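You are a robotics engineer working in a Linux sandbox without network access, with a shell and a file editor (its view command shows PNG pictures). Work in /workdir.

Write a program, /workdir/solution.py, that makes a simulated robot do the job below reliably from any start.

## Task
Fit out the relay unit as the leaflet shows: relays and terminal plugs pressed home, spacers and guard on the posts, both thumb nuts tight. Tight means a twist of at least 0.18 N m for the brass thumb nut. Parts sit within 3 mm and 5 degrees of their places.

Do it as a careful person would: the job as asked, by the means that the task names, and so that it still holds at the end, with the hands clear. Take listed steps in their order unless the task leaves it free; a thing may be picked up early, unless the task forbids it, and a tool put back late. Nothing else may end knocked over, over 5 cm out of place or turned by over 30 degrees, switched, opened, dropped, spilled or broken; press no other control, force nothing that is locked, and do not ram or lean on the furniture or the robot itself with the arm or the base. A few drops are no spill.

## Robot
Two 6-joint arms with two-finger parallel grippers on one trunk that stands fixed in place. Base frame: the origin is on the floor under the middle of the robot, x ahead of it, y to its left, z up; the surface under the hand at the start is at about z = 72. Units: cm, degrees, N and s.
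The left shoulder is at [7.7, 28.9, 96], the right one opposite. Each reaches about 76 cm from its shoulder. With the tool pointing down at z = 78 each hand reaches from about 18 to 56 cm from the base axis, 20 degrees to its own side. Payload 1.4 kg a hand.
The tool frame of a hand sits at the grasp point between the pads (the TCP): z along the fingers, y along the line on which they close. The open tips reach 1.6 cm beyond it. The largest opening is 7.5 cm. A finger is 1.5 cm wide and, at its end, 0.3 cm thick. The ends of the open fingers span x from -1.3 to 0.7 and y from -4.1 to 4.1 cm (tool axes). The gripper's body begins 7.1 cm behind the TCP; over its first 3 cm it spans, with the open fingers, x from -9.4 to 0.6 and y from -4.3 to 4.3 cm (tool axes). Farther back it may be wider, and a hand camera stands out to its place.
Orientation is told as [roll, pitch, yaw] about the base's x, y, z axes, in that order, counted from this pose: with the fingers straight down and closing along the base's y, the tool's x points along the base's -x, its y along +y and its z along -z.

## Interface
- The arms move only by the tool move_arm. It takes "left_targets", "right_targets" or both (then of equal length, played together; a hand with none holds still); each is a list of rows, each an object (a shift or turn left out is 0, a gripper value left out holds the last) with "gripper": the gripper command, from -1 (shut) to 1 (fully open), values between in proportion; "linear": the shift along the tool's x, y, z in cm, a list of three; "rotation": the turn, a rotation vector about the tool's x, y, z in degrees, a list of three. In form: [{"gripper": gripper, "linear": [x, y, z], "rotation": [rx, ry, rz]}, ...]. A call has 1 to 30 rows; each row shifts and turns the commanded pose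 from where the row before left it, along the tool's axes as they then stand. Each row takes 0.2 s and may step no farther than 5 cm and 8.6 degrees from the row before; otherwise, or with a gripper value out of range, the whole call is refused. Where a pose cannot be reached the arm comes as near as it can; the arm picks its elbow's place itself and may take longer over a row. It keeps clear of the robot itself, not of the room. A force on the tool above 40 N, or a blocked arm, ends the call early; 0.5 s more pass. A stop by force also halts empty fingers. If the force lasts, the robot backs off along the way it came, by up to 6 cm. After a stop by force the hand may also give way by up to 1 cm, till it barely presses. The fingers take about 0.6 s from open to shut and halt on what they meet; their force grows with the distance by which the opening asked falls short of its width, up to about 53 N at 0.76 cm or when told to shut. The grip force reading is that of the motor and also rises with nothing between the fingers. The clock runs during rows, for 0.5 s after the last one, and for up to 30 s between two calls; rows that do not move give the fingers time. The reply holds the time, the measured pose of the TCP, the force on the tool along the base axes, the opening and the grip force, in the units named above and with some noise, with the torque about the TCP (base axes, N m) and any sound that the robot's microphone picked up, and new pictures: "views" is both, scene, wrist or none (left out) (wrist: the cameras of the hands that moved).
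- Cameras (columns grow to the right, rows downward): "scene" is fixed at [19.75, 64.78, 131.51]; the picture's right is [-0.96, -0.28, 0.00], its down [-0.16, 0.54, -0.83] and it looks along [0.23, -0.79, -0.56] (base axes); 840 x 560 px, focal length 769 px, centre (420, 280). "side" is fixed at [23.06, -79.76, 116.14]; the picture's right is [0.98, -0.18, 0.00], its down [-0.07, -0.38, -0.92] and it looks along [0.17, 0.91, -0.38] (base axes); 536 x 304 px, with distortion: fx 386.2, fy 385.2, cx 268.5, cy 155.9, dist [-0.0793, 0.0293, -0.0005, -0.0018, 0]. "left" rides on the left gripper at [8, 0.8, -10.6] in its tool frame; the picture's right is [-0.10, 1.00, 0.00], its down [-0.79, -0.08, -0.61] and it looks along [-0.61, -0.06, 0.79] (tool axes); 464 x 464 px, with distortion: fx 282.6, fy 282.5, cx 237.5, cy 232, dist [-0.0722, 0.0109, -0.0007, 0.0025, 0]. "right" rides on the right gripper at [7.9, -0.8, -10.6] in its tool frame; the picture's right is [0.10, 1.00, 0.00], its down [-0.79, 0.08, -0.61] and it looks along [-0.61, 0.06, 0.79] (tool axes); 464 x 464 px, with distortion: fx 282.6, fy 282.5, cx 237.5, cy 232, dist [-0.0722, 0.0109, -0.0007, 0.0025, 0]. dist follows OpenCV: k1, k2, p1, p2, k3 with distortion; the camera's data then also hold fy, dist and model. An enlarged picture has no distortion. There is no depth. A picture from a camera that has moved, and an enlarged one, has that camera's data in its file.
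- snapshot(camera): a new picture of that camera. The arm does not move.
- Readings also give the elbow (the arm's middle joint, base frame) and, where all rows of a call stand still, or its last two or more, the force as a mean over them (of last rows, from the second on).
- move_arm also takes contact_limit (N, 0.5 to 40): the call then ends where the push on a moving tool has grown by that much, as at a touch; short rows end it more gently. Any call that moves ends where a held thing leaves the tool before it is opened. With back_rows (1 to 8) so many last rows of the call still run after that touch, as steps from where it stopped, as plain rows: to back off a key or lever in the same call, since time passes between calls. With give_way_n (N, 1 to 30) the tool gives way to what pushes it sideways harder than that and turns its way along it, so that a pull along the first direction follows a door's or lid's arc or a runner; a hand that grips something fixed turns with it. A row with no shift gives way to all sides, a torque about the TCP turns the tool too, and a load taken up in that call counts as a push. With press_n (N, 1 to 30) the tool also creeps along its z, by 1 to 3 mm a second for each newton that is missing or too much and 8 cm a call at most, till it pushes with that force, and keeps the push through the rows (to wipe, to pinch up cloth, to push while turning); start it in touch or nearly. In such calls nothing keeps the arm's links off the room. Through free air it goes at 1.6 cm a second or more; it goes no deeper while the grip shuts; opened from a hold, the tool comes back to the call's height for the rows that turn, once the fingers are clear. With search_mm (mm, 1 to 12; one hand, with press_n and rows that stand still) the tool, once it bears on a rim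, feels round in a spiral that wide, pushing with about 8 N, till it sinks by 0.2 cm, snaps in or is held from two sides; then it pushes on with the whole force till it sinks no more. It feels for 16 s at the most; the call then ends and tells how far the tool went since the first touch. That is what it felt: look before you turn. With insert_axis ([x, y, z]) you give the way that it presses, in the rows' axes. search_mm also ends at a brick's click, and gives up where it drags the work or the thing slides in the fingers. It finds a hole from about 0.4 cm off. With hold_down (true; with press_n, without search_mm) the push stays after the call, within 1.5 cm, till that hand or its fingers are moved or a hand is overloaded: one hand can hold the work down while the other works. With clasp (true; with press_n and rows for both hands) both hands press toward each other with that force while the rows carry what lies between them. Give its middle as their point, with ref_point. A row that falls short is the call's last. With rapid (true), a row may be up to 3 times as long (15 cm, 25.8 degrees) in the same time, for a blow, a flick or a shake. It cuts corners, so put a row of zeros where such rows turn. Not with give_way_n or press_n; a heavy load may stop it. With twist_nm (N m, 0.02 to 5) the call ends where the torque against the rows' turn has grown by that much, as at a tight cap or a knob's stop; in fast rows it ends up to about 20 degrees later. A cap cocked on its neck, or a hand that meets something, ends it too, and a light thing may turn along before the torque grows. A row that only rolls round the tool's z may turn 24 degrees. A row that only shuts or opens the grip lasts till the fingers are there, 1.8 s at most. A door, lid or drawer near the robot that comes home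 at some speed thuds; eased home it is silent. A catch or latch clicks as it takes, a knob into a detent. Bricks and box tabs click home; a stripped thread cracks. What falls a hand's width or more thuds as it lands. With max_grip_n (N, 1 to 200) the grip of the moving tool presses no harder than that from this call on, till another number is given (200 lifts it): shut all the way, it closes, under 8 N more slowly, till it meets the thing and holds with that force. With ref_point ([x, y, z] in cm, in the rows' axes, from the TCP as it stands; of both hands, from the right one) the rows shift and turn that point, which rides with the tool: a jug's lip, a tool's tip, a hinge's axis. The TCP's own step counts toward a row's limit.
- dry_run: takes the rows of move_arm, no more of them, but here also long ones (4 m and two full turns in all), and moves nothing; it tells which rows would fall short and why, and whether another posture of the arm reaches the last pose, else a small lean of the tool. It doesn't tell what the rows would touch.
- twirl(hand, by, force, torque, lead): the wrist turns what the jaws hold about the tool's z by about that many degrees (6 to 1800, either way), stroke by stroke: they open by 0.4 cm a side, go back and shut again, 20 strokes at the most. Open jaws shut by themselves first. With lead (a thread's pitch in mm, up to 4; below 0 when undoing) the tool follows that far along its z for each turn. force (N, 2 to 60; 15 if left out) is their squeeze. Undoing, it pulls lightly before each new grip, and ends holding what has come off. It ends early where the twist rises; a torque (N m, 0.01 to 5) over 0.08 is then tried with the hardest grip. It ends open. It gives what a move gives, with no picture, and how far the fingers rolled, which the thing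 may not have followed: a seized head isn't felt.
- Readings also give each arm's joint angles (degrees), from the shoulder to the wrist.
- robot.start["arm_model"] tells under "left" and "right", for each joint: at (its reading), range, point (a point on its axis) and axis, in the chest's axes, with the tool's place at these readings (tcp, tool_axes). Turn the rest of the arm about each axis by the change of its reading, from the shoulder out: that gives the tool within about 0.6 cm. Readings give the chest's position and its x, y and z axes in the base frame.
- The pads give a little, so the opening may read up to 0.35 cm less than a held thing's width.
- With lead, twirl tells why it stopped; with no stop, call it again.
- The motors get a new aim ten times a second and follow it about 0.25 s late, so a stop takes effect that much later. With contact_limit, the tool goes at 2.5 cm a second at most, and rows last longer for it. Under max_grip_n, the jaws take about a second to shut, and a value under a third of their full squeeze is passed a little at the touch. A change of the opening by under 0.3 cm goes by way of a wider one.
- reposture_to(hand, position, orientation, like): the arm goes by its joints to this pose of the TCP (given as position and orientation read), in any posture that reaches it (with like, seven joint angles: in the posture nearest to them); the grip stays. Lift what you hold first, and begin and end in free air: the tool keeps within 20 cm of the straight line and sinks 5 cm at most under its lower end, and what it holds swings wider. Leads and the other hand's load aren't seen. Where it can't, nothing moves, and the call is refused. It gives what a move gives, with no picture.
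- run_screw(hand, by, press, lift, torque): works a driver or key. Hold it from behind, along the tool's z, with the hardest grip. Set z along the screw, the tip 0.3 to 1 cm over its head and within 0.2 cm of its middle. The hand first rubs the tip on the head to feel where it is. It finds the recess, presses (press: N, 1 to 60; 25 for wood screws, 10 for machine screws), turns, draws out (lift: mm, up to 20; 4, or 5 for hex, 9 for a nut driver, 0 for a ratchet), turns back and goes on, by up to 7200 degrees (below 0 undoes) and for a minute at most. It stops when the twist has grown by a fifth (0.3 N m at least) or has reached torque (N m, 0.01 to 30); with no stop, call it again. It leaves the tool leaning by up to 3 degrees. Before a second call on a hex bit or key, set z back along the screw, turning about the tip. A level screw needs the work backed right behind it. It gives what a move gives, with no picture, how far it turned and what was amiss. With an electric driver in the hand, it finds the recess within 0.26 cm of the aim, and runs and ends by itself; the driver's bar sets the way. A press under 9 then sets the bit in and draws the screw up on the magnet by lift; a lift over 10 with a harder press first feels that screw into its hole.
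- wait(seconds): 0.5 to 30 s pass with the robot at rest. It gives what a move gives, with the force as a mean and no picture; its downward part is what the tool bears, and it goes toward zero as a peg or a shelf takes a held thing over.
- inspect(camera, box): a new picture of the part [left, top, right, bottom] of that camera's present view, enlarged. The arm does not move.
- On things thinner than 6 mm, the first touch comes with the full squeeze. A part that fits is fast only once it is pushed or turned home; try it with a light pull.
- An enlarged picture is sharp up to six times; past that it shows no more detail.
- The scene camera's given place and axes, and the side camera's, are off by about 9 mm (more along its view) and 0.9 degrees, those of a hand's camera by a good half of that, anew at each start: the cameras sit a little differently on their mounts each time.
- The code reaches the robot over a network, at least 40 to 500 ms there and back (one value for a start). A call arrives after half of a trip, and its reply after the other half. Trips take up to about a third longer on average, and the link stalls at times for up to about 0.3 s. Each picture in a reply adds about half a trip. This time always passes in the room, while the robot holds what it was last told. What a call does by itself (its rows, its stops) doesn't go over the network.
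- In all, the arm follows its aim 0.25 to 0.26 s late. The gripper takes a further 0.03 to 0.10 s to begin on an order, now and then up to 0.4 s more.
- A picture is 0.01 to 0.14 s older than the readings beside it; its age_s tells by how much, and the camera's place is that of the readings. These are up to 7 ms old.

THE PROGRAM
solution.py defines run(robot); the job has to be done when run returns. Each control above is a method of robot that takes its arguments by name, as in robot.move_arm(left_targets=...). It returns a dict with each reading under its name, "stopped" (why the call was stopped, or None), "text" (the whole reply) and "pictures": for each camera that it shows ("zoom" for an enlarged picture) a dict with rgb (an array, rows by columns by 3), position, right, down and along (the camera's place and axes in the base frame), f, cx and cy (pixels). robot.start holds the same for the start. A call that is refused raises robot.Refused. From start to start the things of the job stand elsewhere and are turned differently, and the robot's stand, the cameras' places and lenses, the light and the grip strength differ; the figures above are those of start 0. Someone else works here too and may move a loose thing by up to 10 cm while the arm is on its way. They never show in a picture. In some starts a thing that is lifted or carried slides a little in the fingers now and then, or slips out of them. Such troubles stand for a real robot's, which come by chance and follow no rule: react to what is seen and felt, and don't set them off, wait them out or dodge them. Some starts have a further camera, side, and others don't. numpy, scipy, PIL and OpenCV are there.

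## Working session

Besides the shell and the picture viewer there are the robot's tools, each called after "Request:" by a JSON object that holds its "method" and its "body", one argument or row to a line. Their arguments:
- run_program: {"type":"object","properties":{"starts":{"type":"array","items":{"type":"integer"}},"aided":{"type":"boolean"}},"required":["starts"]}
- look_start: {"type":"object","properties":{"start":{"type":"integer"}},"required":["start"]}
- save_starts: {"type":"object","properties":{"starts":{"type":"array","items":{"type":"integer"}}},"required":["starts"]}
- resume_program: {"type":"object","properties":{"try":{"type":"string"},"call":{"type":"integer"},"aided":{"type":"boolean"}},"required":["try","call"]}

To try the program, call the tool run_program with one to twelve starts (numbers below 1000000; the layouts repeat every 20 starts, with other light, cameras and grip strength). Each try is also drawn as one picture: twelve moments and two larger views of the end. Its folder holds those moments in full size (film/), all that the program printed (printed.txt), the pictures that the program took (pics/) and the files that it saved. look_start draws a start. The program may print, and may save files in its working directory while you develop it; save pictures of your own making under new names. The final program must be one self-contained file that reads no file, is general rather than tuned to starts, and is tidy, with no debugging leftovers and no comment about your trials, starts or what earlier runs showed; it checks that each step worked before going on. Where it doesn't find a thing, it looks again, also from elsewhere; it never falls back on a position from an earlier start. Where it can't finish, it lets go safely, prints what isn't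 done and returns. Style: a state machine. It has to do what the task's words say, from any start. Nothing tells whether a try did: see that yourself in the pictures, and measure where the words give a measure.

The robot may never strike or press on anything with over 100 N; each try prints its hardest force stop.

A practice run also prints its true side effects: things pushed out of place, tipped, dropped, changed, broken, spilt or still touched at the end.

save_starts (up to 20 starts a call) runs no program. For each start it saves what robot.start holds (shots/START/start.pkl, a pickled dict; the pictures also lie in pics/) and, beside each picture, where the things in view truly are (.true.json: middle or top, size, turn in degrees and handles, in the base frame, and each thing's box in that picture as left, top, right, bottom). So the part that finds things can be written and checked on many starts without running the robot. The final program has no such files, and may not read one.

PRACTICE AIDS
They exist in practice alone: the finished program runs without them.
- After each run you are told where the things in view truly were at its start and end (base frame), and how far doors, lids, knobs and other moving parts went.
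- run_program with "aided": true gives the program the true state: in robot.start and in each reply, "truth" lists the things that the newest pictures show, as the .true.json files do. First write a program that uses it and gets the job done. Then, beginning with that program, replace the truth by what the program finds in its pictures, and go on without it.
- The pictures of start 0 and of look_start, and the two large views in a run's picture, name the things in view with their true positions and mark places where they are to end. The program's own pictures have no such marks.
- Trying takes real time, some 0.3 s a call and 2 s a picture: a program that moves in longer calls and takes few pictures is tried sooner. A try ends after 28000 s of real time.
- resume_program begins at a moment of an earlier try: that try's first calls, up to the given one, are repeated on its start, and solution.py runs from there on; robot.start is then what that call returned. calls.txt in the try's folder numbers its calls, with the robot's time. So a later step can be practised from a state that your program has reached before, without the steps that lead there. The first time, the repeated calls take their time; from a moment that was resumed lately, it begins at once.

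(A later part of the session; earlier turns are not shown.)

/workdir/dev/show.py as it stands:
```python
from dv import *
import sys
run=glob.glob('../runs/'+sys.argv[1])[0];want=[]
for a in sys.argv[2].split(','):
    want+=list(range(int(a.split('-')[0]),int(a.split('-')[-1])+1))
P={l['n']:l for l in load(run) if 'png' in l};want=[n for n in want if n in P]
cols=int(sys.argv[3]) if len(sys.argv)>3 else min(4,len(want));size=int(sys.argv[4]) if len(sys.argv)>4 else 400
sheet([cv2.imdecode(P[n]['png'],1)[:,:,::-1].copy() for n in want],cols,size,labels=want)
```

```bash
cd /workdir; sed -n 1022,1215p runs/017_start5/out.txt | cut -c1-230 | grep -v "option\|checkpoint"
```

```text
## INSERT nut clock 1707
  unit [-0.01 -0.01 0.15] [-0.07 0.03 0.36] sup 0.75 match 0.68 seen 539 pic 483
  in hand [-0.00 0.00 0.00 0.14 -0.02 0.38] sup 0.94 match 0.93 | wide [-0.00 0.01 0.00 0.24 -0.03 0.63] sup 0.95 match 0.93 pic 484
  measured [0.59 0.22 3.93 -0.06 0.11 -0.58]
  unit [-0.01 0.05 0.10] [-0.00 0.04 0.37] sup 0.79 match 0.73 seen 532 pic 485
  in hand [0.00 0.01 -0.01 0.18 -0.02 0.37] sup 0.93 match 0.93 | wide [0.01 0.01 -0.01 0.29 -0.00 0.68] sup 0.94 match 0.93 pic 486
  measured [-0.09 0.09 2.61 0.13 -0.15 -0.16]
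 peck [0.00 0.00]
  unit [0.02 0.18 0.12] [-0.03 0.07 0.24] sup 0.80 match 0.76 seen 563 pic 487
  in hand [-0.00 0.00 0.01 0.20 -0.07 0.35] sup 0.91 match 0.92 | wide [-0.00 0.01 0.01 0.31 -0.07 0.59] sup 0.92 match 0.92 pic 488
  measured [-0.19 0.01 1.88 0.02 0.20 0.32]
  push 0.60 [0.00 0.02 0.65 -0.07 0.18 0.12] F [-1.00 -0.20 -0.10] M [-0.06 0.04 0.04] w 2.31  stops so far: 1, the hardest at 40 N
  unit [0.00 0.20 0.16] [-0.07 0.07 0.23] sup 0.82 match 0.75 seen 576 pic 489
  in hand [-0.01 0.01 0.01 0.43 0.09 0.20] sup 0.89 match 0.93 | wide [-0.01 0.02 0.01 0.55 0.10 0.45] sup 0.90 match 0.93 pic 490
  measured [-0.00 -0.01 0.68 -0.21 -0.06 0.19]
  push 0.37 [0.04 0.03 0.71 -0.12 -0.04 0.09] F [6.10 -1.70 2.20] M [-0.05 0.11 0.10] w 2.31  stops so far: 1, the hardest at 40 N
  unit [-0.01 0.26 0.12] [-0.10 0.05 0.18] sup 0.82 match 0.76 seen 575 pic 491
  in hand [-0.01 0.01 0.01 0.42 0.11 0.21] sup 0.90 match 0.93 | wide [-0.01 0.01 0.01 0.54 0.12 0.46] sup 0.91 match 0.93 pic 492
  measured [-0.00 -0.01 0.68 -0.16 -0.02 0.13]
  unit [-0.01 -0.02 0.15] [0.05 0.03 0.49] sup 0.82 match 0.71 seen 561 pic 493
  seated [-0.01 0.02 0.64 -0.30 -0.15 29.78] sup 0.93 match 0.88 pic 494
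## CHOOSE nut clock 1727
## SCREW nut clock 1727
  unit [0.09 0.05 -0.01] [0.04 0.07 0.41] sup 0.65 match 0.61 seen 194 pic 495
  seated [-0.00 0.06 0.75 -0.21 -0.46 1.03] sup 0.13 match 0.74 pic 496
  unit [0.10 0.06 -0.02] [0.03 0.08 0.42] sup 0.63 match 0.62 seen 198 pic 497
  seated [0.08 0.14 0.15 -1.03 0.51 0.50] sup 0.22 match 0.50 pic 498
SETBACK Setback('the nut is not seen on its post')
## RECOVER nut clock 1731
## CHOOSE nut clock 1735
## EXAMINE nut clock 1735
examine nut [499, 500] [0.34 -15.58 0.52 40.09 175.23 0.59] sup 0.55 match 0.95 lead 0.12
## PICK nut clock 1750
  plan right width 2.6 total 23.4 tool [-0.00 0.00 -55.77] at [0.35 -15.58 -0.41]
  pick fit [-0.17 0.02 -0.24 -0.08 0.01 -0.14] sup 0.63 match 0.95 pic 501
  at grasp [0.04 -0.02 0.07 -0.03 0.13 -0.21]
  closed 2.34 2.6
  in hand [-0.03 0.01 -0.06 0.18 -0.28 -0.06] sup 0.27 match 0.94 | wide [0.01 -0.00 -0.11 0.30 -0.23 -0.20] sup 0.30 match 0.93 pic 502
SETBACK Setback('the nut is not seen as it should sit in the fingers')
## RECOVER nut clock 1766
## CHOOSE nut clock 1786
## EXAMINE nut clock 1786
examine nut [503, 504] [-13.33 0.90 -1.20 0.30 0.17 -50.20] sup 0.93 match 0.91 lead 0.60
## PICK nut clock 1792
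  plan right width 2.6 total 1.9 tool [-3.52 -19.79 -19.99] at [-13.33 0.90 -0.41]
  pick fit [-0.10 0.12 -0.09 0.28 -0.07 -0.20] sup 0.85 match 0.94 pic 505
  at grasp [0.18 -0.05 0.05 0.18 0.08 -0.07]
  closed 2.34 2.6
  in hand [-0.04 -0.00 0.06 0.30 0.91 -0.02] sup 0.76 match 0.94 | wide [-0.03 0.09 0.05 2.81 0.83 5.70] sup 0.98 match 0.95 pic 506
## ROUTE nut clock 1805
  route True [1.90 -6.72 5.20 0.00 0.00 0.36] tool [7.28 -19.86 36.16]
## INSERT nut clock 1805
  unit [-0.05 0.28 0.05] [0.09 0.10 0.35] sup 0.88 match 0.74 seen 496 pic 507
  in hand [-0.00 0.01 0.01 0.15 -0.02 0.31] sup 0.98 match 0.93 | wide [-0.00 0.01 0.01 0.24 -0.05 0.53] sup 0.98 match 0.93 pic 508
  measured [-0.31 0.15 3.70 -0.23 0.26 -0.20]
  unit [-0.02 0.27 0.07] [-0.04 0.07 0.28] sup 0.87 match 0.76 seen 472 pic 509
  in hand [-0.00 0.01 0.00 0.17 -0.02 0.33] sup 0.99 match 0.92 | wide [-0.00 0.01 0.00 0.26 -0.01 0.57] sup 0.99 match 0.92 pic 510
  measured [0.21 0.06 2.71 0.12 -0.15 -0.29]
 peck [0.00 0.00]
  unit [-0.00 0.20 0.09] [0.01 0.12 0.33] sup 0.89 match 0.76 seen 487 pic 511
  in hand [-0.00 0.01 0.00 0.17 0.00 0.29] sup 0.99 match 0.92 | wide [-0.00 0.01 0.00 0.26 -0.00 0.52] sup 0.99 match 0.92 pic 512
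  measured [0.13 0.00 1.96 -0.07 -0.19 0.06]
  push 0.60 [0.02 0.10 1.28 0.16 0.12 0.10] F [1.60 0.80 2.80] M [-0.05 0.13 0.00] w 2.34  stops so far: 1, the hardest at 40 N
  unit [-0.00 0.18 0.11] [-0.05 0.03 0.33] sup 0.87 match 0.74 seen 504 pic 513
  in hand [-0.00 0.01 0.00 0.16 0.04 0.34] sup 0.96 match 0.91 | wide [-0.00 0.01 0.00 0.24 0.04 0.56] sup 0.97 match 0.92 pic 514
  measured [0.01 0.08 1.29 0.22 0.25 0.07]
 peck [0.00 -0.03]
  unit [-0.03 0.20 0.09] [0.01 0.05 0.25] sup 0.87 match 0.75 seen 498 pic 515
  in hand [-0.00 0.01 0.00 0.16 0.00 0.34] sup 0.99 match 0.92 | wide [-0.00 0.01 0.00 0.25 0.01 0.58] sup 0.99 match 0.93 pic 516
  measured [-0.06 -0.07 1.77 0.10 0.01 0.08]
  push 0.60 [-0.03 -0.02 0.69 -0.18 0.06 -0.19] F [1.50 1.30 0.70] M [0.00 0.06 0.00] w 2.34  stops so far: 1, the hardest at 40 N
  unit [-0.04 0.19 0.09] [0.01 -0.07 0.29] sup 0.88 match 0.75 seen 524 pic 517
  in hand [0.00 0.00 0.00 -0.01 -0.05 0.36] sup 0.95 match 0.92 | wide [0.00 0.01 0.00 0.10 -0.04 0.63] sup 0.95 match 0.93 pic 518
  measured [-0.04 -0.07 0.69 -0.02 0.23 -0.20]
  push 0.37 [-0.03 0.04 0.68 -0.02 0.23 -0.10] F [0.70 0.70 1.40] M [0.03 0.04 0.04] w 2.34  stops so far: 1, the hardest at 40 N
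  unit [-0.00 0.15 0.09] [0.00 -0.06 0.35] sup 0.88 match 0.75 seen 530 pic 519
  in hand [0.00 0.00 0.00 -0.01 -0.06 0.33] sup 0.95 match 0.92 | wide [0.00 0.01 0.00 0.07 -0.05 0.56] sup 0.95 match 0.93 pic 520
  measured [-0.04 -0.06 0.69 -0.01 0.21 -0.12]
  unit [0.07 0.13 0.08] [-0.06 0.03 0.31] sup 0.87 match 0.75 seen 520 pic 521
  seated [-0.01 -0.03 0.66 0.15 0.04 29.63] sup 0.96 match 0.85 pic 522
## CHOOSE nut clock 1835
## SCREW nut clock 1835
  unit [-0.10 -0.05 -0.01] [0.07 -0.06 0.26] sup 0.71 match 0.22 seen 603 pic 523
  seated [-0.02 0.00 0.62 -0.03 0.03 24.59] sup 0.14 match 0.68 pic 524
  unit [-0.10 -0.05 -0.01] [0.06 -0.07 0.27] sup 0.71 match 0.26 seen 591 pic 525
  seated [0.05 -0.27 0.54 0.56 0.39 -0.07] sup 1.00 match 0.85 pic 526
  unit [-0.06 0.00 0.08] [-0.14 -0.12 0.41] sup 0.91 match 0.73 seen 245 pic 527
  seated [-0.06 0.03 0.69 -0.11 -0.09 29.42] sup 0.90 match 0.87 pic 528
  check 1 height 0.64 miss [0.05 -0.00 -0.04] trim [0.06 0.06 0.04]
  unit [-0.14 0.24 -0.06] [0.11 -0.08 0.28] sup 0.82 match 0.35 seen 575 pic 529
  seated [0.05 -0.05 0.60 0.31 0.36 29.52] sup 0.99 match 0.87 pic 530
  check 0 height 0.62 miss [0.02 0.38 0.00] trim [0.08 -0.21 0.01]
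  unit [-0.14 0.28 -0.05] [0.03 -0.05 0.28] sup 0.81 match 0.38 seen 547 pic 531
  seated [0.05 -0.03 0.61 0.14 0.41 -0.37] sup 0.99 match 0.86 pic 532
  check 0 height 0.61 miss [0.02 0.25 -0.02] trim [0.07 -0.38 0.02]
  unit [-0.19 0.26 -0.10] [0.03 -0.12 0.30] sup 0.81 match 0.40 seen 509 pic 533
  seated [0.04 -0.06 0.61 0.22 0.35 -0.52] sup 0.99 match 0.87 pic 534
  check 0 height 0.61 miss [-0.13 -0.09 -0.20] trim [0.16 -0.32 0.16]
SETBACK Setback('the fingers do not get round the nut')
## RECOVER nut clock 1856
## CHOOSE nut clock 1859
## SCREW nut clock 1859
  unit [-0.01 0.05 -0.08] [0.09 0.02 0.44] sup 0.81 match 0.39 seen 610 pic 535
  seated [0.04 -0.02 0.61 0.11 0.31 -0.43] sup 1.00 match 0.85 pic 536
  unit [-0.07 0.03 0.09] [-0.15 -0.13 0.45] sup 0.89 match 0.74 seen 247 pic 537
  seated [-0.05 0.02 0.68 -0.08 -0.12 29.35] sup 0.89 match 0.88 pic 538
  check 1 height 0.66 miss [-0.02 0.06 0.15] trim [0.02 -0.09 -0.03]
  unit [-0.15 0.25 -0.04] [0.02 -0.10 0.33] sup 0.83 match 0.31 seen 551 pic 539
  seated [0.04 -0.05 0.60 0.21 0.38 -0.54] sup 1.00 match 0.87 pic 540
  check 0 height 0.62 miss [-0.09 0.28 0.13] trim [0.07 -0.24 -0.01]
  unit [-0.11 0.29 0.04] [-0.01 -0.04 0.26] sup 0.83 match 0.40 seen 525 pic 541
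  seated [0.05 -0.04 0.60 0.20 0.44 -0.48] sup 0.99 match 0.87 pic 542
  check 0 height 0.61 miss [-0.09 0.17 -0.06] trim [0.13 -0.36 0.03]
  unit [-0.15 0.29 -0.01] [0.06 -0.04 0.24] sup 0.82 match 0.37 seen 554 pic 543
  seated [0.04 -0.02 0.61 0.15 0.32 -0.50] sup 0.99 match 0.87 pic 544
  check 0 height 0.61 miss [0.01 0.00 -0.05] trim [0.13 -0.37 0.07]
  gripped 2.42
  stroke True angle -30 (array([-0.01, 0.22, 0.69]), np.float64(-29.52694049278165)) F [-2.30 -2.40 0.70] M [0.09 -0.08 0.08] w 2.34  stops so far: 1, the hardest at 40 N
  unit [-0.08 0.21 0.05] [-0.19 -0.10 0.43] sup 0.67 match 0.61 seen 259 pic 545
  seated [-0.03 0.21 0.63 0.03 -0.26 7.17] sup 0.89 match 0.88 pic 546
  check 1 height 0.62 miss [-0.08 0.23 0.24] trim [0.07 -0.26 -0.20]
  unit [-0.14 0.31 -0.01] [0.01 -0.01 0.33] sup 0.84 match 0.41 seen 484 pic 547
  seated [0.05 -0.04 0.57 0.24 0.33 7.36] sup 0.99 match 0.87 pic 548
  check 0 height 0.59 miss [0.01 -0.07 0.20] trim [0.12 -0.32 -0.07]
  unit [-0.10 0.23 0.05] [0.02 0.03 0.33] sup 0.85 match 0.43 seen 479 pic 549
  seated [0.04 -0.02 0.57 0.23 0.27 7.36] sup 0.99 match 0.86 pic 550
  check 0 height 0.58 miss [0.07 -0.02 0.14] trim [0.07 -0.30 -0.17]
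  gripped 2.47
  stroke True angle -30 (array([-0.10, 0.20, 0.52]), np.float64(-29.871204901143894)) F [-9.20 -7.40 0.30] M [0.07 -0.08 0.11] w 2.47  stops so far: 1, the hardest at 40 N
  unit [-0.10 0.25 0.03] [-0.02 0.04 0.38] sup 0.83 match 0.39 seen 462 pic 551
  seated [0.04 -0.04 0.54 0.23 0.29 6.26] sup 0.99 match 0.86 pic 552
  check 0 height 0.55 miss [0.02 0.06 -0.10] trim [0.06 -0.34 -0.10]
  gripped 2.47
  stroke True angle -30 (array([0.01, 0.13, 0.46]), np.float64(-29.68755058933149)) F [-3.30 -3.00 1.10] M [-0.10 0.12 0.06] w 2.47  stops so far: 1, the hardest at 40 N
  unit [-0.09 0.32 0.09] [-0.14 -0.01 0.21] sup 0.83 match 0.39 seen 465 pic 553
  seated [0.04 -0.05 0.49 0.28 0.37 6.84] sup 1.00 match 0.87 pic 554
  check 0 height 0.51 miss [-0.01 -0.03 0.08] trim [0.06 -0.32 -0.16]
  gripped 2.34
  stroke True angle -30 (array([0.01, 0.23, 0.66]), np.float64(-29.45522626224882)) F [3.00 2.20 1.50] M [-0.15 0.09 0.12] w 2.34  stops so far: 1, the hardest at 40 N
  unit [-0.17 0.19 0.01] [-0.09 -0.19 0.16] sup 0.88 match 0.71 seen 239 pic 555
  seated [-0.05 0.01 0.54 0.02 -0.10 8.13] sup 0.90 match 0.89 pic 556
  check 1 height 0.53 miss [-0.00 0.10 0.12] trim [0.07 -0.32 -0.28]
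  unit [-0.09 0.24 -0.06] [0.04 -0.01 0.23] sup 0.85 match 0.36 seen 456 pic 557
  seated [0.03 -0.05 0.47 0.28 0.27 8.33] sup 1.00 match 0.88 pic 558
  check 0 height 0.49 miss [-0.04 0.11 -0.05] trim [0.09 -0.40 -0.12]
  gripped 2.47
  stroke True angle -30 (array([0.03, 0.15, 0.33]), np.float64(-29.396443821122965)) F [-10.80 -9.70 -0.10] M [0.09 0.05 0.14] w 2.47  stops so far: 1, the hardest at 40 N
  unit [-0.09 0.27 0.02] [-0.05 -0.02 0.20] sup 0.83 match 0.38 seen 452 pic 559
  seated [0.04 -0.06 0.43 0.28 0.36 6.99] sup 1.00 match 0.87 pic 560
  check 0 height 0.45 miss [0.08 -0.05 -0.05] trim [0.04 -0.37 -0.09]
  gripped 2.5
  stroke True angle -30 (array([-0.06, 0.20, 0.18]), np.float64(-29.25305866852506)) F [-5.80 -5.80 -0.50] M [0.01 -0.01 0.07] w 2.47  stops so far: 1, the hardest at 40 N
  unit [-0.07 0.27 0.02] [-0.03 0.02 0.28] sup 0.82 match 0.43 seen 458 pic 561
  seated [0.04 -0.04 0.40 0.25 0.38 9.15] sup 1.00 match 0.88 pic 562
  check 0 height 0.42 miss [-0.07 -0.03 -0.12] trim [0.09 -0.35 -0.01]
  gripped 2.34
  stroke True angle -30 (array([0.01, 0.17, 0.25]), np.float64(-29.611166930819717)) F [-3.40 -3.30 -0.10] M [-0.10 0.14 0.11] w 2.34  stops so far: 1, the hardest at 40 N
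  unit [-0.17 0.29 0.07] [-0.16 -0.17 0.10] sup 0.90 match 0.74 seen 240 pic 563
  seated [-0.05 0.01 0.45 -0.01 -0.08 8.26] sup 0.91 match 0.90 pic 564
  check 1 height 0.44 miss [-0.06 0.03 -0.07] trim [0.11 -0.35 -0.23]
  unit [-0.08 0.30 -0.00] [0.01 0.02 0.18] sup 0.83 match 0.41 seen 459 pic 565
  seated [0.03 -0.06 0.39 0.25 0.33 8.32] sup 1.00 match 0.87 pic 566
```

```bash
cd /workdir; sed -n '1215,$p' runs/017_start5/out.txt | grep -v "option\|checkpoint\|unit \|seated\|gripped" | sed 's/stops so far.*//; s/np.float64//' | cut -c1-260
```

```text
  check 0 height 0.40 miss [-0.07 0.07 0.17] trim [0.13 -0.40 -0.13]
  stroke True angle -30 (array([0.05, 0.19, 0.45]), (-29.06530723035865)) F [-2.70 -1.10 1.10] M [-0.13 0.07 0.04] w 2.47  
  check 0 height 0.35 miss [0.02 0.01 -0.03] trim [0.12 -0.41 -0.11]
  stroke True angle -30 (array([0.05, 0.15, 0.32]), (-29.05207136185086)) F [5.40 2.80 1.10] M [-0.08 0.10 0.11] w 2.47  
  check 0 height 0.32 miss [0.03 0.01 0.07] trim [0.10 -0.42 -0.15]
  stroke True angle -30 (array([-0.04, 0.24, 0.09]), (-29.47810994909744)) F [-2.70 -3.00 0.30] M [0.05 -0.12 0.12] w 2.34  
  check 1 height 0.33 miss [-0.09 -0.10 -0.15] trim [0.17 -0.28 -0.13]
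  check 0 height 0.29 miss [0.04 -0.03 -0.05] trim [0.07 -0.39 -0.12]
  stroke True angle -30 (array([-0.06, 0.24, 0.24]), (-29.300075103676065)) F [-12.70 -9.70 0.30] M [0.26 -0.19 0.02] w 2.47  
  check 0 height 0.25 miss [0.05 -0.05 0.16] trim [0.04 -0.36 -0.23]
  stroke True angle -30 (array([-0.12, 0.21, 0.09]), (-29.418261001426742)) F [-0.70 -0.60 0.30] M [-0.08 0.07 0.01] w 2.42  
  check 0 height 0.22 miss [0.00 -0.02 -0.02] trim [0.03 -0.35 -0.21]
  stroke True angle -30 (array([-0.09, 0.26, 0.03]), (-29.430400952783554)) F [-4.70 -3.80 -1.10] M [-0.01 0.03 0.05] w 2.34  
  check 1 height 0.24 miss [-0.03 0.02 0.13] trim [0.20 -0.29 -0.22]
  check 0 height 0.19 miss [-0.04 0.01 0.01] trim [0.06 -0.35 -0.22]
  stroke True angle -30 (array([0.04, 0.16, 0.14]), (-29.50627384160469)) F [-4.40 -3.40 1.00] M [-0.05 0.14 0.06] w 2.47  
  check 0 height 0.16 miss [-0.08 -0.00 0.02] trim [0.12 -0.35 -0.23]
  stroke True angle -30 (array([0.05, 0.12, 0.17]), (-29.530275362695654)) F [-4.70 -4.30 -0.50] M [-0.07 0.04 0.02] w 2.44  
  check 0 height 0.12 miss [0.10 -0.02 0.04] trim [0.06 -0.33 -0.26]
  stroke True angle -30 (array([-0.01, 0.14, 0.14]), (-29.47921811535034)) F [-4.80 -3.90 -0.50] M [0.03 -0.11 0.07] w 2.34  
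  check 1 height 0.13 miss [0.10 0.05 0.16] trim [0.13 -0.33 -0.33]
  check 0 height 0.09 miss [0.08 -0.02 -0.03] trim [-0.00 -0.32 -0.24]
  stroke True angle -30 (array([-0.02, 0.23, 0.08]), (-29.166714959334783)) F [-11.10 -7.90 -0.60] M [0.15 -0.11 0.07] w 2.47  
  check 0 height 0.05 miss [-0.08 0.05 0.07] trim [0.05 -0.35 -0.29]
  stroke True angle -30 (array([0.07, 0.09, -0.14]), (-29.416629429082207)) F [-4.40 -3.90 0.50] M [-0.05 0.04 0.10] w 2.47  
  check 0 height 0.04 miss [0.06 -0.09 0.00] trim [0.01 -0.29 -0.29]
  stroke False angle 64 (array([-0.03, 0.11, 0.00]), (64.49952957669085)) F [-3.60 -2.10 -0.50] M [0.06 0.05 -0.14] w 2.34  
  check 0 height 0.01 miss [-0.06 0.00 -0.20] trim [0.05 -0.29 -0.15]
  check 0 height 0.01 miss [-0.05 -0.02 -0.20] trim [0.08 -0.28 -0.01]
  check 0 height 0.01 miss [0.07 0.04 0.00] trim [0.04 -0.31 -0.02]
  tighten [0.00 0.00 0.00 0.23 0.26 0.39 0.37 0.50] angle 74 (array([-0.16, 0.11, -0.03]), (76.7331465581077)) F [-11.00 -6.30 -1.60] M [0.04 -0.31 0.50] w 2.47  
## CHOOSE nut clock 2171
## EXAMINE nut clock 2171
examine nut [601, 602] [1.85 6.53 5.84 -0.02 0.09 -120.86] sup 0.98 match 0.83 lead 0.75
## CHOOSE nut clock 2177
## SCREW nut clock 2177
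  check 1 height 0.63 miss [-0.03 0.01 -0.15] trim [0.20 -0.39 0.04]
  check 0 height 0.65 miss [-0.25 -0.29 -0.39] trim [0.36 -0.18 0.21]
  check 0 height 0.64 miss [-0.13 0.10 -0.02] trim [0.45 -0.25 0.23]
  stroke True angle -80 (array([-0.00, -0.23, 0.77]), (-79.4281353333416)) F [-5.30 3.90 -0.70] M [0.02 -0.07 0.07] w 2.47  
  check 1 height 0.61 miss [-0.01 -0.07 -0.20] trim [0.21 -0.34 0.18]
  check 0 height 0.63 miss [0.09 0.02 -0.11] trim [0.39 -0.27 0.31]
  stroke True angle -80 (array([-0.11, -0.23, 0.56]), (-78.82432574780391)) F [2.60 -1.30 -0.10] M [0.02 -0.03 0.10] w 2.34  
  check 0 height 0.63 miss [0.01 0.11 -0.00] trim [0.38 -0.35 0.31]
  stroke True angle -80 (array([0.04, -0.15, 0.62]), (-79.58147233179304)) F [13.50 -4.80 0.10] M [-0.04 0.35 0.09] w 2.47  
  check 0 height 0.61 miss [0.03 -0.26 0.15] trim [0.36 -0.17 0.20]
  check 0 height 0.58 miss [-0.00 -0.02 0.08] trim [0.36 -0.15 0.14]
  stroke True angle -80 (array([-0.12, -0.20, 0.63]), (-79.10234224770709)) F [-7.70 3.50 -0.20] M [0.04 -0.08 0.10] w 2.47  
  check 1 height 0.52 miss [0.12 -0.11 0.28] trim [0.12 -0.27 -0.01]
  check 0 height 0.52 miss [-0.13 0.01 -0.13] trim [0.45 -0.16 0.24]
  stroke True angle -80 (array([-0.08, -0.17, 0.47]), (-79.23169223016842)) F [8.80 -4.30 1.30] M [0.04 0.22 0.05] w 2.34  
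  check 0 height 0.51 miss [0.16 0.10 0.05] trim [0.34 -0.23 0.20]
  stroke True angle -80 (array([-0.08, -0.28, 0.50]), (-79.26148922165815)) F [0.40 -0.60 -0.50] M [0.08 0.04 0.07] w 2.47  
  check 0 height 0.49 miss [-0.00 -0.05 -0.01] trim [0.34 -0.20 0.21]
  stroke True angle -80 (array([-0.01, -0.05, 0.61]), (-79.02270819816475)) F [0.40 -0.70 0.70] M [-0.01 -0.01 0.09] w 2.44  
  check 1 height 0.42 miss [-0.12 0.09 -0.12] trim [0.21 -0.32 0.07]
  check 0 height 0.43 miss [-0.09 -0.04 0.04] trim [0.41 -0.17 0.18]
  stroke True angle -80 (array([-0.07, -0.20, 0.72]), (-79.29184390788652)) F [11.10 -4.80 0.80] M [-0.03 0.16 0.06] w 2.31  
  check 0 height 0.43 miss [0.13 0.01 0.13] trim [0.31 -0.18 0.09]
  stroke True angle -80 (array([-0.09, -0.27, 0.58]), (-79.1763341637393)) F [3.00 -0.90 0.90] M [0.01 -0.05 0.05] w 2.47  
  check 0 height 0.38 miss [-0.22 0.08 -0.13] trim [0.47 -0.23 0.18]
  check 0 height 0.36 miss [-0.08 0.04 0.00] trim [0.53 -0.26 0.18]
  stroke True angle -80 (array([-0.07, -0.16, 0.45]), (-79.33370470370343)) F [-4.10 3.20 0.10] M [-0.08 0.13 0.12] w 2.47  
  check 1 height 0.32 miss [-0.07 0.05 -0.11] trim [0.26 -0.36 0.15]
  check 0 height 0.32 miss [0.08 0.01 -0.08] trim [0.48 -0.27 0.24]
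  stroke True angle -80 (array([0.03, -0.04, 0.30]), (-78.82413008993004)) F [9.40 -3.80 -0.50] M [0.06 0.21 0.09] w 2.34  
  check 0 height 0.30 miss [0.10 -0.05 -0.08] trim [0.41 -0.23 0.30]
  stroke True angle -80 (array([-0.09, -0.24, 0.29]), (-79.20591693011549)) F [-1.00 1.10 0.30] M [0.04 -0.02 0.12] w 2.47  
  check 0 height 0.27 miss [0.02 -0.26 0.12] trim [0.39 -0.05 0.21]
  check 0 height 0.25 miss [0.05 -0.18 0.14] trim [0.36 0.08 0.11]
  check 0 height 0.26 miss [-0.00 0.05 -0.05] trim [0.36 0.04 0.15]
  stroke True angle -80 (array([-0.15, 0.00, 0.09]), (-79.3741311914688)) F [0.20 2.10 -0.20] M [-0.08 0.11 0.04] w 2.34  
  check 1 height 0.22 miss [0.05 -0.13 -0.19] trim [0.22 -0.27 0.28]
  check 0 height 0.23 miss [0.04 0.11 -0.18] trim [0.33 -0.04 0.27]
  check 0 height 0.23 miss [-0.06 0.14 -0.09] trim [0.38 -0.13 0.33]
  stroke True angle -80 (array([-0.05, -0.25, 0.30]), (-79.23716427700742)) F [-5.40 2.70 0.20] M [-0.02 0.01 0.10] w 2.47  
  check 0 height 0.20 miss [-0.03 -0.19 0.09] trim [0.40 -0.00 0.27]
  check 0 height 0.20 miss [0.09 -0.05 0.18] trim [0.34 0.04 0.14]
  check 0 height 0.20 miss [-0.01 -0.01 0.04] trim [0.34 0.05 0.11]
  stroke True angle -80 (array([-0.13, -0.14, 0.07]), (-79.27385257985358)) F [-9.90 5.70 -1.20] M [-0.10 -0.08 0.11] w 2.47  
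  check 0 height 0.17 miss [-0.07 0.03 -0.08] trim [0.39 0.02 0.17]
  stroke True angle -80 (array([-0.08, -0.18, 0.13]), (-79.32554880913904)) F [1.20 0.00 -0.40] M [0.01 -0.31 0.05] w 2.34  
  check 1 height 0.13 miss [0.02 -0.09 -0.14] trim [0.21 -0.20 0.38]
  check 0 height 0.12 miss [0.04 0.05 -0.04] trim [0.37 -0.01 0.19]
  stroke True angle -80 (array([-0.09, -0.30, -0.01]), (-79.66819076188138)) F [-2.50 1.10 -0.40] M [0.02 -0.14 0.06] w 2.47  
  check 0 height 0.09 miss [0.04 0.06 0.06] trim [0.34 -0.05 0.15]
  stroke True angle -80 (array([-0.02, -0.14, 0.09]), (-79.1741237659531)) F [-1.60 1.20 0.20] M [0.07 -0.19 0.14] w 2.47  
  check 0 height 0.07 miss [0.07 -0.17 -0.04] trim [0.29 0.07 0.18]
  stroke False angle 4 (array([-0.11, -0.09, 0.03]), (4.260311200089092)) F [1.80 -0.80 0.70] M [-0.08 -0.01 -0.04] w 2.34  
  check 0 height 0.06 miss [0.10 0.10 0.16] trim [0.21 -0.00 0.07]
  check 0 height 0.06 miss [0.03 0.12 0.11] trim [0.19 -0.09 -0.01]
  tighten [0.00 0.00 0.00 0.25 0.31 0.42 0.50] angle 26 (array([-0.01, -0.16, 0.15]), (29.50233607975776)) F [-9.70 3.60 -0.50] M [0.11 -0.18 0.50] w 2.42  
## CHOOSE nut clock 2489
## FINISH nut clock 2489
```

```bash
cd /workdir/dev; python3 show.py 017_start5 495-498,523-526 4 380
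```

```text
(no output)
```

View /workdir/view/a.png

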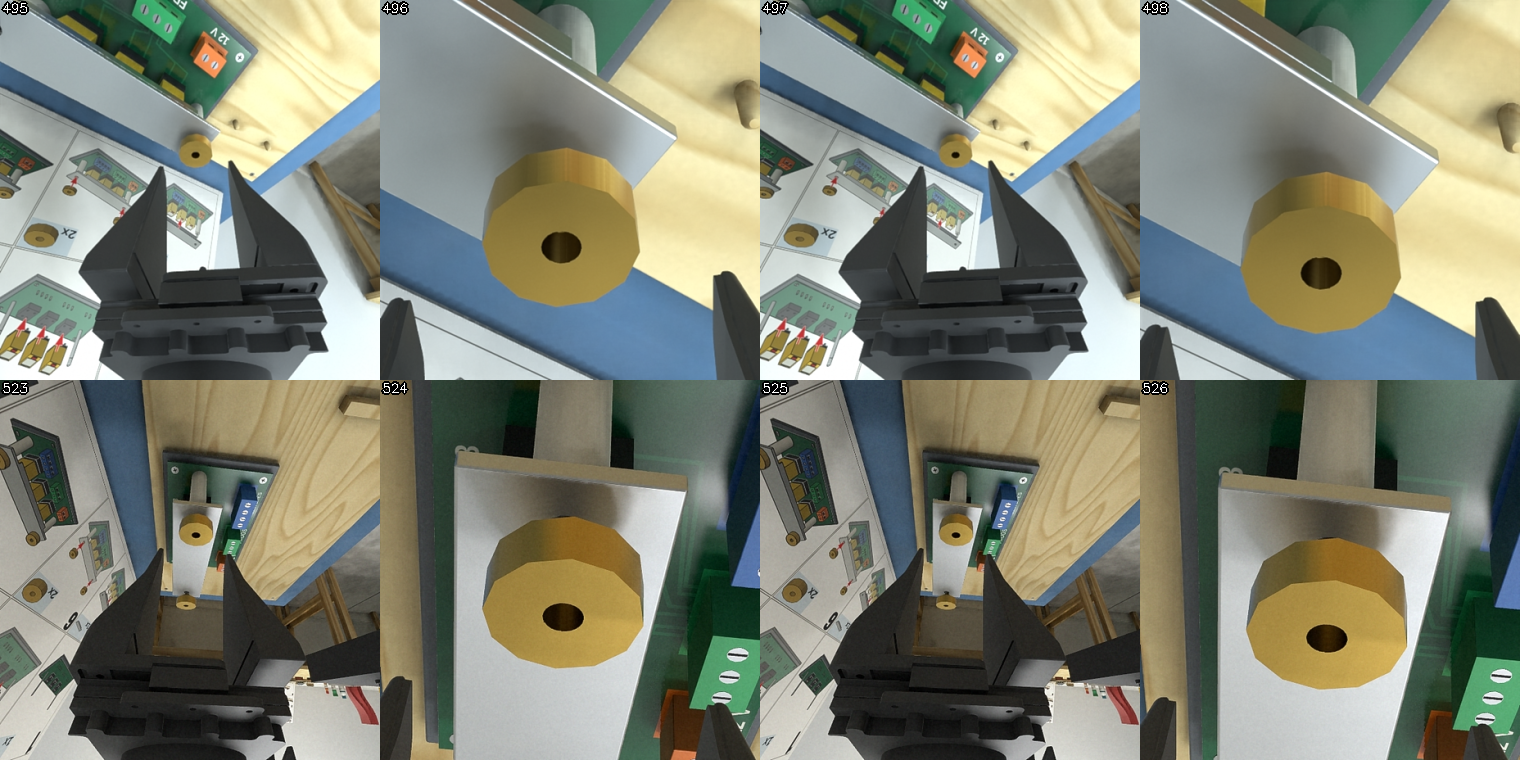

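```bash
cd /workdir; sed -n '452,487p;774,998p' runs/017_start5/out.txt | grep -v "option\|checkpoint" | sed 's/stops so far.*//; s/np.float64//; s/| wide.*pic/pic/' | cut -c1-150 | awk 'NR<=37 || (NR>37 && $0 !~ /in hand/)' | head -190
```

```text
## INSERT orange plug clock 601
  unit [0.00 0.12 0.19] [0.02 0.03 0.16] sup 0.82 match 0.61 seen 741 pic 208
  in hand [-0.08 -0.02 -0.21 -0.37 0.34 0.68] sup 0.90 match 0.74 pic 209
  measured [-0.06 -0.17 3.11 -0.01 -0.15 -0.42]
  unit [-0.13 -0.03 0.17] [0.03 0.02 0.34] sup 0.80 match 0.51 seen 682 pic 210
  in hand [-0.08 -0.01 -0.21 -0.09 0.37 0.76] sup 0.89 match 0.74 pic 211
  measured [-0.07 -0.19 1.81 -0.07 0.19 -0.52]
 peck [0.00 0.00]
  unit [-0.12 0.00 0.15] [-0.08 -0.02 0.40] sup 0.80 match 0.46 seen 637 pic 212
  in hand [-0.09 -0.02 -0.20 -0.46 0.40 0.59] sup 0.90 match 0.72 pic 213
  measured [0.03 0.20 1.11 0.17 0.36 0.49]
  push -0.03 [0.16 -0.09 0.62 -0.22 -0.40 -0.09] F [-3.50 0.50 4.60] M [-0.08 -0.05 0.01] w 2.0 
  unit [-0.11 0.06 0.20] [-0.01 -0.04 0.26] sup 0.79 match 0.44 seen 566 pic 214
  in hand [-0.10 -0.01 -0.16 -0.51 0.13 0.21] sup 0.86 match 0.37 pic 215
  measured [0.21 -0.02 0.67 -0.49 -0.64 0.38]
 peck [0.00 0.00]
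  unit [-0.11 0.04 0.16] [0.04 -0.08 0.29] sup 0.77 match 0.46 seen 652 pic 216
  in hand [-0.09 -0.01 -0.20 -0.06 0.36 0.67] sup 0.84 match 0.74 pic 217
  measured [-0.03 -0.01 1.38 -0.23 0.24 -0.68]
  push -0.03 [0.43 -0.26 0.79 -0.51 -1.24 0.13] F [-2.20 0.90 2.90] M [0.00 0.06 -0.05] w 2.0 
  unit [-0.01 0.15 0.17] [-0.04 -0.01 0.15] sup 0.79 match 0.48 seen 573 pic 218
  in hand [-0.10 -0.02 -0.17 -0.19 0.20 0.50] sup 0.81 match 0.43 pic 219
  measured [0.57 -0.14 0.78 -0.44 -1.47 0.48]
 peck [0.00 0.00]
  unit [-0.13 -0.01 0.16] [-0.03 -0.06 0.26] sup 0.77 match 0.41 seen 636 pic 220
  in hand [-0.08 -0.01 -0.20 -0.07 0.38 0.69] sup 0.86 match 0.72 pic 221
  measured [-0.06 -0.16 1.35 -0.21 -0.03 -0.22]
  push -0.03 [0.09 -0.10 0.66 -0.12 -0.24 -0.15] F [-2.30 -0.40 4.50] M [-0.04 -0.03 0.01] w 2.0 
  unit [-0.10 0.05 0.15] [-0.03 -0.03 0.27] sup 0.78 match 0.46 seen 582 pic 222
  in hand [-0.11 -0.00 -0.16 -0.46 0.16 0.13] sup 0.86 match 0.40 pic 223
  measured [0.18 -0.02 0.64 -0.19 -0.48 0.53]
  push -0.90 [0.07 0.06 0.33 0.43 -0.45 0.45] F [-7.50 3.60 9.90] M [-0.14 -0.06 0.02] w 2.0 
  unit [-0.16 -0.01 0.19] [-0.03 0.01 0.30] sup 0.77 match 0.41 seen 560 pic 224
  in hand [-0.03 0.02 -0.03 -0.06 -1.49 0.02] sup 0.39 match 0.04 pic 225
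SETBACK Setback('the orange plug is not seen as it should sit in the fingers')
## EXAMINE guard clock 1293
examine guard [371, 372] [-10.52 -13.53 0.62 0.28 0.72 4.68] sup 0.82 match 0.96 lead 0.38
## PICK guard clock 1302
  plan left width 3.8 total 3.6 tool [-15.21 -15.37 -84.29] at [-10.52 -13.53 0.37]
  pick fit [-0.01 0.05 0.09 -0.50 -0.22 -0.29] sup 0.92 match 0.97 pic 373
  at grasp [0.07 -0.02 -0.02 0.05 0.03 -0.05]
  closed 3.74 3.8
## ROUTE guard clock 1325
  route True [1.80 0.00 4.90 0.00 0.00 0.00] tool [-15.82 -15.63 -88.95]
## INSERT guard clock 1325
  unit [-0.00 -0.03 -0.07] [0.08 0.00 0.17] sup 0.59 match 0.61 seen 363 pic 375
  measured [0.10 0.26 4.25 0.52 0.04 0.15]
  unit [-0.02 0.01 0.01] [0.09 0.13 0.03] sup 0.83 match 0.83 seen 418 pic 377
  measured [-0.27 0.50 2.89 -0.06 -0.03 -0.18]
 peck [0.00 0.00]
  unit [-0.02 -0.09 0.01] [0.14 0.08 0.02] sup 0.92 match 0.81 seen 398 pic 379
  measured [-0.01 -0.10 2.12 -0.10 -0.05 -0.24]
  push 0.90 [-0.02 -0.06 1.61 -0.11 -0.04 0.16] F [2.10 -1.70 3.30] M [0.05 -0.01 0.00] w 3.74  
  unit [-0.04 -0.18 0.04] [0.16 0.05 0.00] sup 0.85 match 0.81 seen 431 pic 381
  measured [-0.03 -0.15 1.64 -0.34 -0.07 0.19]
 peck [0.00 0.03]
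  unit [-0.07 -0.21 0.04] [0.19 0.02 0.12] sup 0.93 match 0.76 seen 391 pic 383
  measured [-0.03 -0.08 2.36 -0.17 -0.11 -0.10]
  push 0.90 [0.01 -0.05 1.63 -0.26 -0.13 -0.20] F [0.70 -0.60 2.40] M [0.05 0.02 0.01] w 3.74  
  unit [-0.08 -0.26 0.03] [0.17 -0.03 0.12] sup 0.84 match 0.81 seen 412 pic 385
  measured [-0.01 -0.07 1.63 -0.41 -0.09 -0.19]
 peck [0.00 0.06]
  unit [-0.08 -0.22 0.04] [0.18 -0.02 0.10] sup 0.93 match 0.81 seen 418 pic 387
  measured [-0.03 0.12 2.30 0.26 0.19 -0.01]
  push 0.90 [0.09 -0.02 1.62 -0.48 -0.35 0.02] F [3.80 -2.40 2.50] M [0.11 0.02 0.01] w 3.74  
  unit [-0.08 -0.26 0.05] [0.18 -0.01 0.10] sup 0.88 match 0.82 seen 385 pic 389
  measured [0.09 0.00 1.63 -0.40 -0.44 0.03]
 peck [-0.06 0.06]
  unit [-0.03 -0.29 -0.02] [0.13 0.07 -0.05] sup 0.91 match 0.87 seen 439 pic 391
  measured [-0.08 -0.11 2.26 0.07 0.02 -0.07]
  push 0.90 [0.08 0.02 1.47 -0.10 -0.28 0.21] F [-9.20 4.50 2.00] M [-0.17 -0.06 0.00] w 3.74  
  unit [-0.06 -0.23 0.06] [0.21 -0.03 0.12] sup 0.81 match 0.82 seen 409 pic 393
  measured [-0.01 0.14 1.56 -0.35 -0.18 0.05]
 peck [-0.09 0.03]
  unit [-0.04 -0.34 0.03] [0.15 0.06 0.01] sup 0.97 match 0.84 seen 397 pic 395
  measured [0.01 -0.06 2.32 0.05 -0.22 0.07]
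  push 0.90 [0.02 -0.13 1.09 0.05 -0.23 -0.03] F [0.20 0.00 -0.20] M [0.00 0.06 0.03] w 3.74  
  unit [0.01 -0.32 0.02] [0.15 0.11 0.00] sup 0.86 match 0.86 seen 465 pic 397
  measured [-0.02 -0.08 1.09 -0.28 -0.29 -0.02]
  push -0.30 [0.01 -0.02 0.40 -0.18 -0.37 0.01] F [-0.40 1.30 3.60] M [-0.24 -0.04 -0.03] w 3.74  
  unit [-0.02 -0.32 0.06] [0.17 0.27 -0.02] sup 0.86 match 0.85 seen 479 pic 399
  measured [-0.05 -0.09 0.45 -0.36 -0.52 0.02]
  push -1.00 [-0.02 -0.02 0.39 -0.18 -0.22 0.03] F [-6.60 5.00 6.30] M [-0.16 0.03 -0.08] w 3.74  
  unit [-0.00 -0.31 0.11] [0.16 0.14 0.01] sup 0.86 match 0.85 seen 479 pic 401
  measured [-0.02 -0.13 0.40 0.00 -0.00 0.00]
SETBACK Setback('the guard did not go down its post')
## RECOVER guard clock 1383
## CHOOSE guard clock 1401
## EXAMINE guard clock 1401
examine guard [403, 404] [-13.35 1.49 -0.66 -0.90 0.35 60.11] sup 0.79 match 0.93 lead 0.42
## PICK guard clock 1406
  plan right width 3.8 total 9.5 tool [-0.51 1.15 150.11] at [-13.35 1.49 -0.91]
  pick fit [-0.02 -0.13 0.06 1.23 -0.59 -0.18] sup 0.97 match 0.99 pic 405
  at grasp [-0.03 0.02 0.08 -0.31 -0.04 -0.17]
  closed 3.77 3.8
## ROUTE guard clock 1429
  route False [-13.17 1.14 -0.26 -0.00 -0.00 -120.00] tool [-0.09 -0.22 -29.84]
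## PUT_DOWN guard clock 1429
## EXAMINE guard clock 1446
examine guard [407, 408] [-13.53 1.11 -0.54 -1.15 -0.28 -120.13] sup 0.88 match 0.92 lead 0.39
## PICK guard clock 1455
  plan left width 3.8 total 2.3 tool [-7.89 -29.30 -29.44] at [-13.53 1.10 -0.51]
  pick fit [-0.09 -0.10 -0.29 0.70 0.10 0.02] sup 0.85 match 0.98 pic 409
  at grasp [0.09 -0.01 -0.09 -0.06 0.37 -0.06]
  closed 3.74 3.8
## ROUTE guard clock 1476
  route True [1.94 -0.55 4.90 -0.00 -0.00 -179.97] tool [-23.60 -23.51 -87.95]
## INSERT guard clock 1476
  unit [-0.04 -0.27 0.02] [0.26 0.09 0.01] sup 0.86 match 0.68 seen 338 pic 411
  measured [-0.03 0.36 4.49 -0.89 0.47 -0.20]
  unit [-0.03 -0.22 0.07] [0.16 0.08 0.11] sup 0.83 match 0.76 seen 359 pic 413
  measured [0.10 -0.10 2.50 -0.24 -0.45 0.13]
 peck [0.00 0.00]
  unit [-0.02 -0.16 0.08] [0.11 0.21 0.01] sup 0.81 match 0.76 seen 305 pic 415
  measured [-0.05 -0.02 2.17 0.06 0.24 0.08]
  push 0.90 [-0.04 0.07 1.62 0.26 0.34 0.12] F [0.30 -0.60 2.70] M [0.15 0.01 0.01] w 3.74  
  unit [0.00 -0.13 0.11] [0.11 0.22 0.05] sup 0.81 match 0.74 seen 271 pic 417
  measured [-0.06 0.03 1.64 0.30 0.39 0.10]
 peck [0.03 -0.03]
  unit [0.03 -0.12 0.06] [0.06 0.12 0.02] sup 0.80 match 0.70 seen 319 pic 419
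  measured [-0.04 0.00 2.29 -0.02 0.06 -0.05]
  push 0.90 [-0.09 0.08 1.61 0.25 0.44 -0.08] F [2.40 -0.60 2.90] M [0.11 0.01 0.02] w 3.74  
  unit [0.03 -0.08 0.09] [0.02 0.25 -0.02] sup 0.79 match 0.73 seen 270 pic 421
  measured [-0.06 0.01 1.64 0.25 0.60 -0.05]
 peck [0.06 -0.03]
  unit [-0.00 -0.08 0.08] [0.08 0.31 -0.02] sup 0.81 match 0.74 seen 312 pic 423
  measured [0.06 -0.02 2.28 0.14 0.25 -0.05]
  push 0.90 [-0.20 0.14 1.62 0.24 0.33 0.09] F [1.90 0.00 1.90] M [0.10 0.01 -0.02] w 3.74  
  unit [0.04 -0.08 0.08] [-0.02 0.21 -0.03] sup 0.85 match 0.69 seen 269 pic 425
  measured [-0.18 0.11 1.62 0.15 0.25 0.09]
 peck [0.06 -0.03]
  unit [-0.01 -0.08 0.07] [0.09 0.33 -0.02] sup 0.80 match 0.69 seen 303 pic 427
  measured [0.01 0.01 2.39 0.15 0.36 0.09]
  push 0.90 [-0.06 0.18 1.65 0.34 0.48 -0.16] F [7.50 -2.80 2.80] M [0.12 0.03 -0.01] w 3.74  
  unit [0.05 -0.03 0.06] [-0.02 0.31 -0.08] sup 0.80 match 0.76 seen 306 pic 429
  measured [-0.04 0.09 1.63 0.18 0.53 -0.13]
 peck [0.09 -0.03]
  unit [0.06 -0.02 0.12] [0.09 0.34 -0.06] sup 0.83 match 0.71 seen 352 pic 431
  measured [0.15 0.10 2.27 0.13 0.01 -0.18]
  push 0.90 [-0.17 0.04 1.66 0.29 0.46 0.05] F [1.60 -0.40 3.10] M [0.13 -0.04 -0.03] w 3.74  
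  unit [0.00 -0.13 0.10] [0.07 0.28 0.07] sup 0.78 match 0.67 seen 264 pic 433
  measured [-0.02 0.11 1.64 0.27 0.47 -0.10]
 peck [0.09 -0.06]
  unit [0.01 -0.19 0.05] [0.07 0.13 0.12] sup 0.79 match 0.69 seen 357 pic 435
  measured [0.08 0.02 2.28 0.11 -0.11 0.09]
  push 0.90 [-0.11 0.13 1.60 0.14 0.44 -0.32] F [0.80 -0.90 2.40] M [0.06 0.00 -0.02] w 3.74  
  unit [0.02 -0.14 0.09] [0.10 0.24 0.02] sup 0.81 match 0.70 seen 278 pic 437
  measured [-0.02 0.02 1.64 0.22 0.58 -0.24]
 peck [0.09 -0.06]
  unit [-0.02 -0.20 0.07] [0.20 0.25 0.07] sup 0.80 match 0.67 seen 321 pic 439
  measured [0.04 -0.04 2.22 0.06 0.04 -0.05]
  push 0.90 [-0.16 0.16 1.60 0.40 0.61 -0.18] F [0.20 0.70 2.70] M [0.08 -0.11 -0.03] w 3.74  
  unit [0.01 -0.12 0.10] [0.03 0.31 -0.01] sup 0.81 match 0.71 seen 277 pic 441
  measured [-0.09 0.03 1.63 0.24 0.62 -0.15]
 peck [0.09 -0.06]
  unit [-0.03 -0.20 0.06] [0.06 0.11 0.10] sup 0.83 match 0.71 seen 337 pic 443
  measured [0.10 -0.03 2.09 0.09 -0.03 0.02]
  push 0.90 [0.01 0.11 1.59 0.18 0.16 0.01] F [-1.30 0.50 2.90] M [0.09 0.02 -0.08] w 3.74  
  unit [-0.00 -0.21 0.10] [0.09 0.13 0.07] sup 0.83 match 0.73 seen 353 pic 445
  measured [0.07 0.05 1.64 0.24 0.21 0.06]
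 peck [0.06 -0.12]
  unit [-0.03 -0.19 0.05] [0.11 0.13 0.08] sup 0.83 match 0.73 seen 362 pic 447
  measured [0.13 -0.10 2.20 0.11 0.02 0.08]
  push 0.90 [-0.12 0.08 1.61 0.27 0.39 0.06] F [-1.50 0.60 2.50] M [0.06 0.05 0.02] w 3.74  
  unit [-0.03 -0.19 0.08] [0.11 0.15 0.02] sup 0.81 match 0.72 seen 261 pic 449
  measured [-0.05 -0.03 1.64 0.32 0.39 0.08]
 peck [0.09 -0.12]
  unit [-0.03 -0.19 0.10] [0.14 0.17 0.07] sup 0.81 match 0.69 seen 306 pic 451
  measured [-0.01 -0.15 2.20 0.05 0.23 -0.04]
  push 0.90 [-0.30 0.15 1.64 0.31 0.60 -0.07] F [2.50 -1.30 2.80] M [0.08 -0.06 -0.02] w 3.74  
  unit [0.00 -0.16 0.10] [0.06 0.21 0.03] sup 0.84 match 0.72 seen 263 pic 453
  measured [-0.24 -0.02 1.65 0.23 0.62 -0.05]
SETBACK Setback('the guard did not go onto its seat')
## RECOVER guard clock 1580
## CHOOSE guard clock 1598
## EXAMINE guard clock 1598
examine guard [455, 456] [-13.15 1.31 -0.56 -0.13 -0.11 -89.99] sup 0.86 match 0.86 lead 0.42
## PICK guard clock 1605
  plan left width 3.8 total 1.9 tool [0.00 -20.00 0.01] at [-13.15 1.31 -0.51]
  pick fit [0.16 0.11 -0.20 0.42 0.43 -0.11] sup 0.91 match 0.98 pic 457
  at grasp [-0.01 0.08 0.10 -0.26 0.15 -0.08]
  closed 3.77 3.8
## ROUTE guard clock 1618
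  route True [1.94 -0.55 4.90 -0.00 -0.00 -179.97] tool [-15.54 -15.62 -89.09]
## INSERT guard clock 1618
  unit [-0.11 -0.08 0.01] [0.14 -0.01 0.17] sup 0.88 match 0.55 seen 429 pic 459
  measured [0.16 0.01 4.23 -0.38 -0.07 -0.15]
  unit [-0.12 -0.26 0.02] [0.17 -0.05 0.16] sup 0.91 match 0.78 seen 407 pic 461
  measured [-0.04 0.20 2.77 -0.06 -0.16 -0.06]
 peck [0.00 0.00]
```

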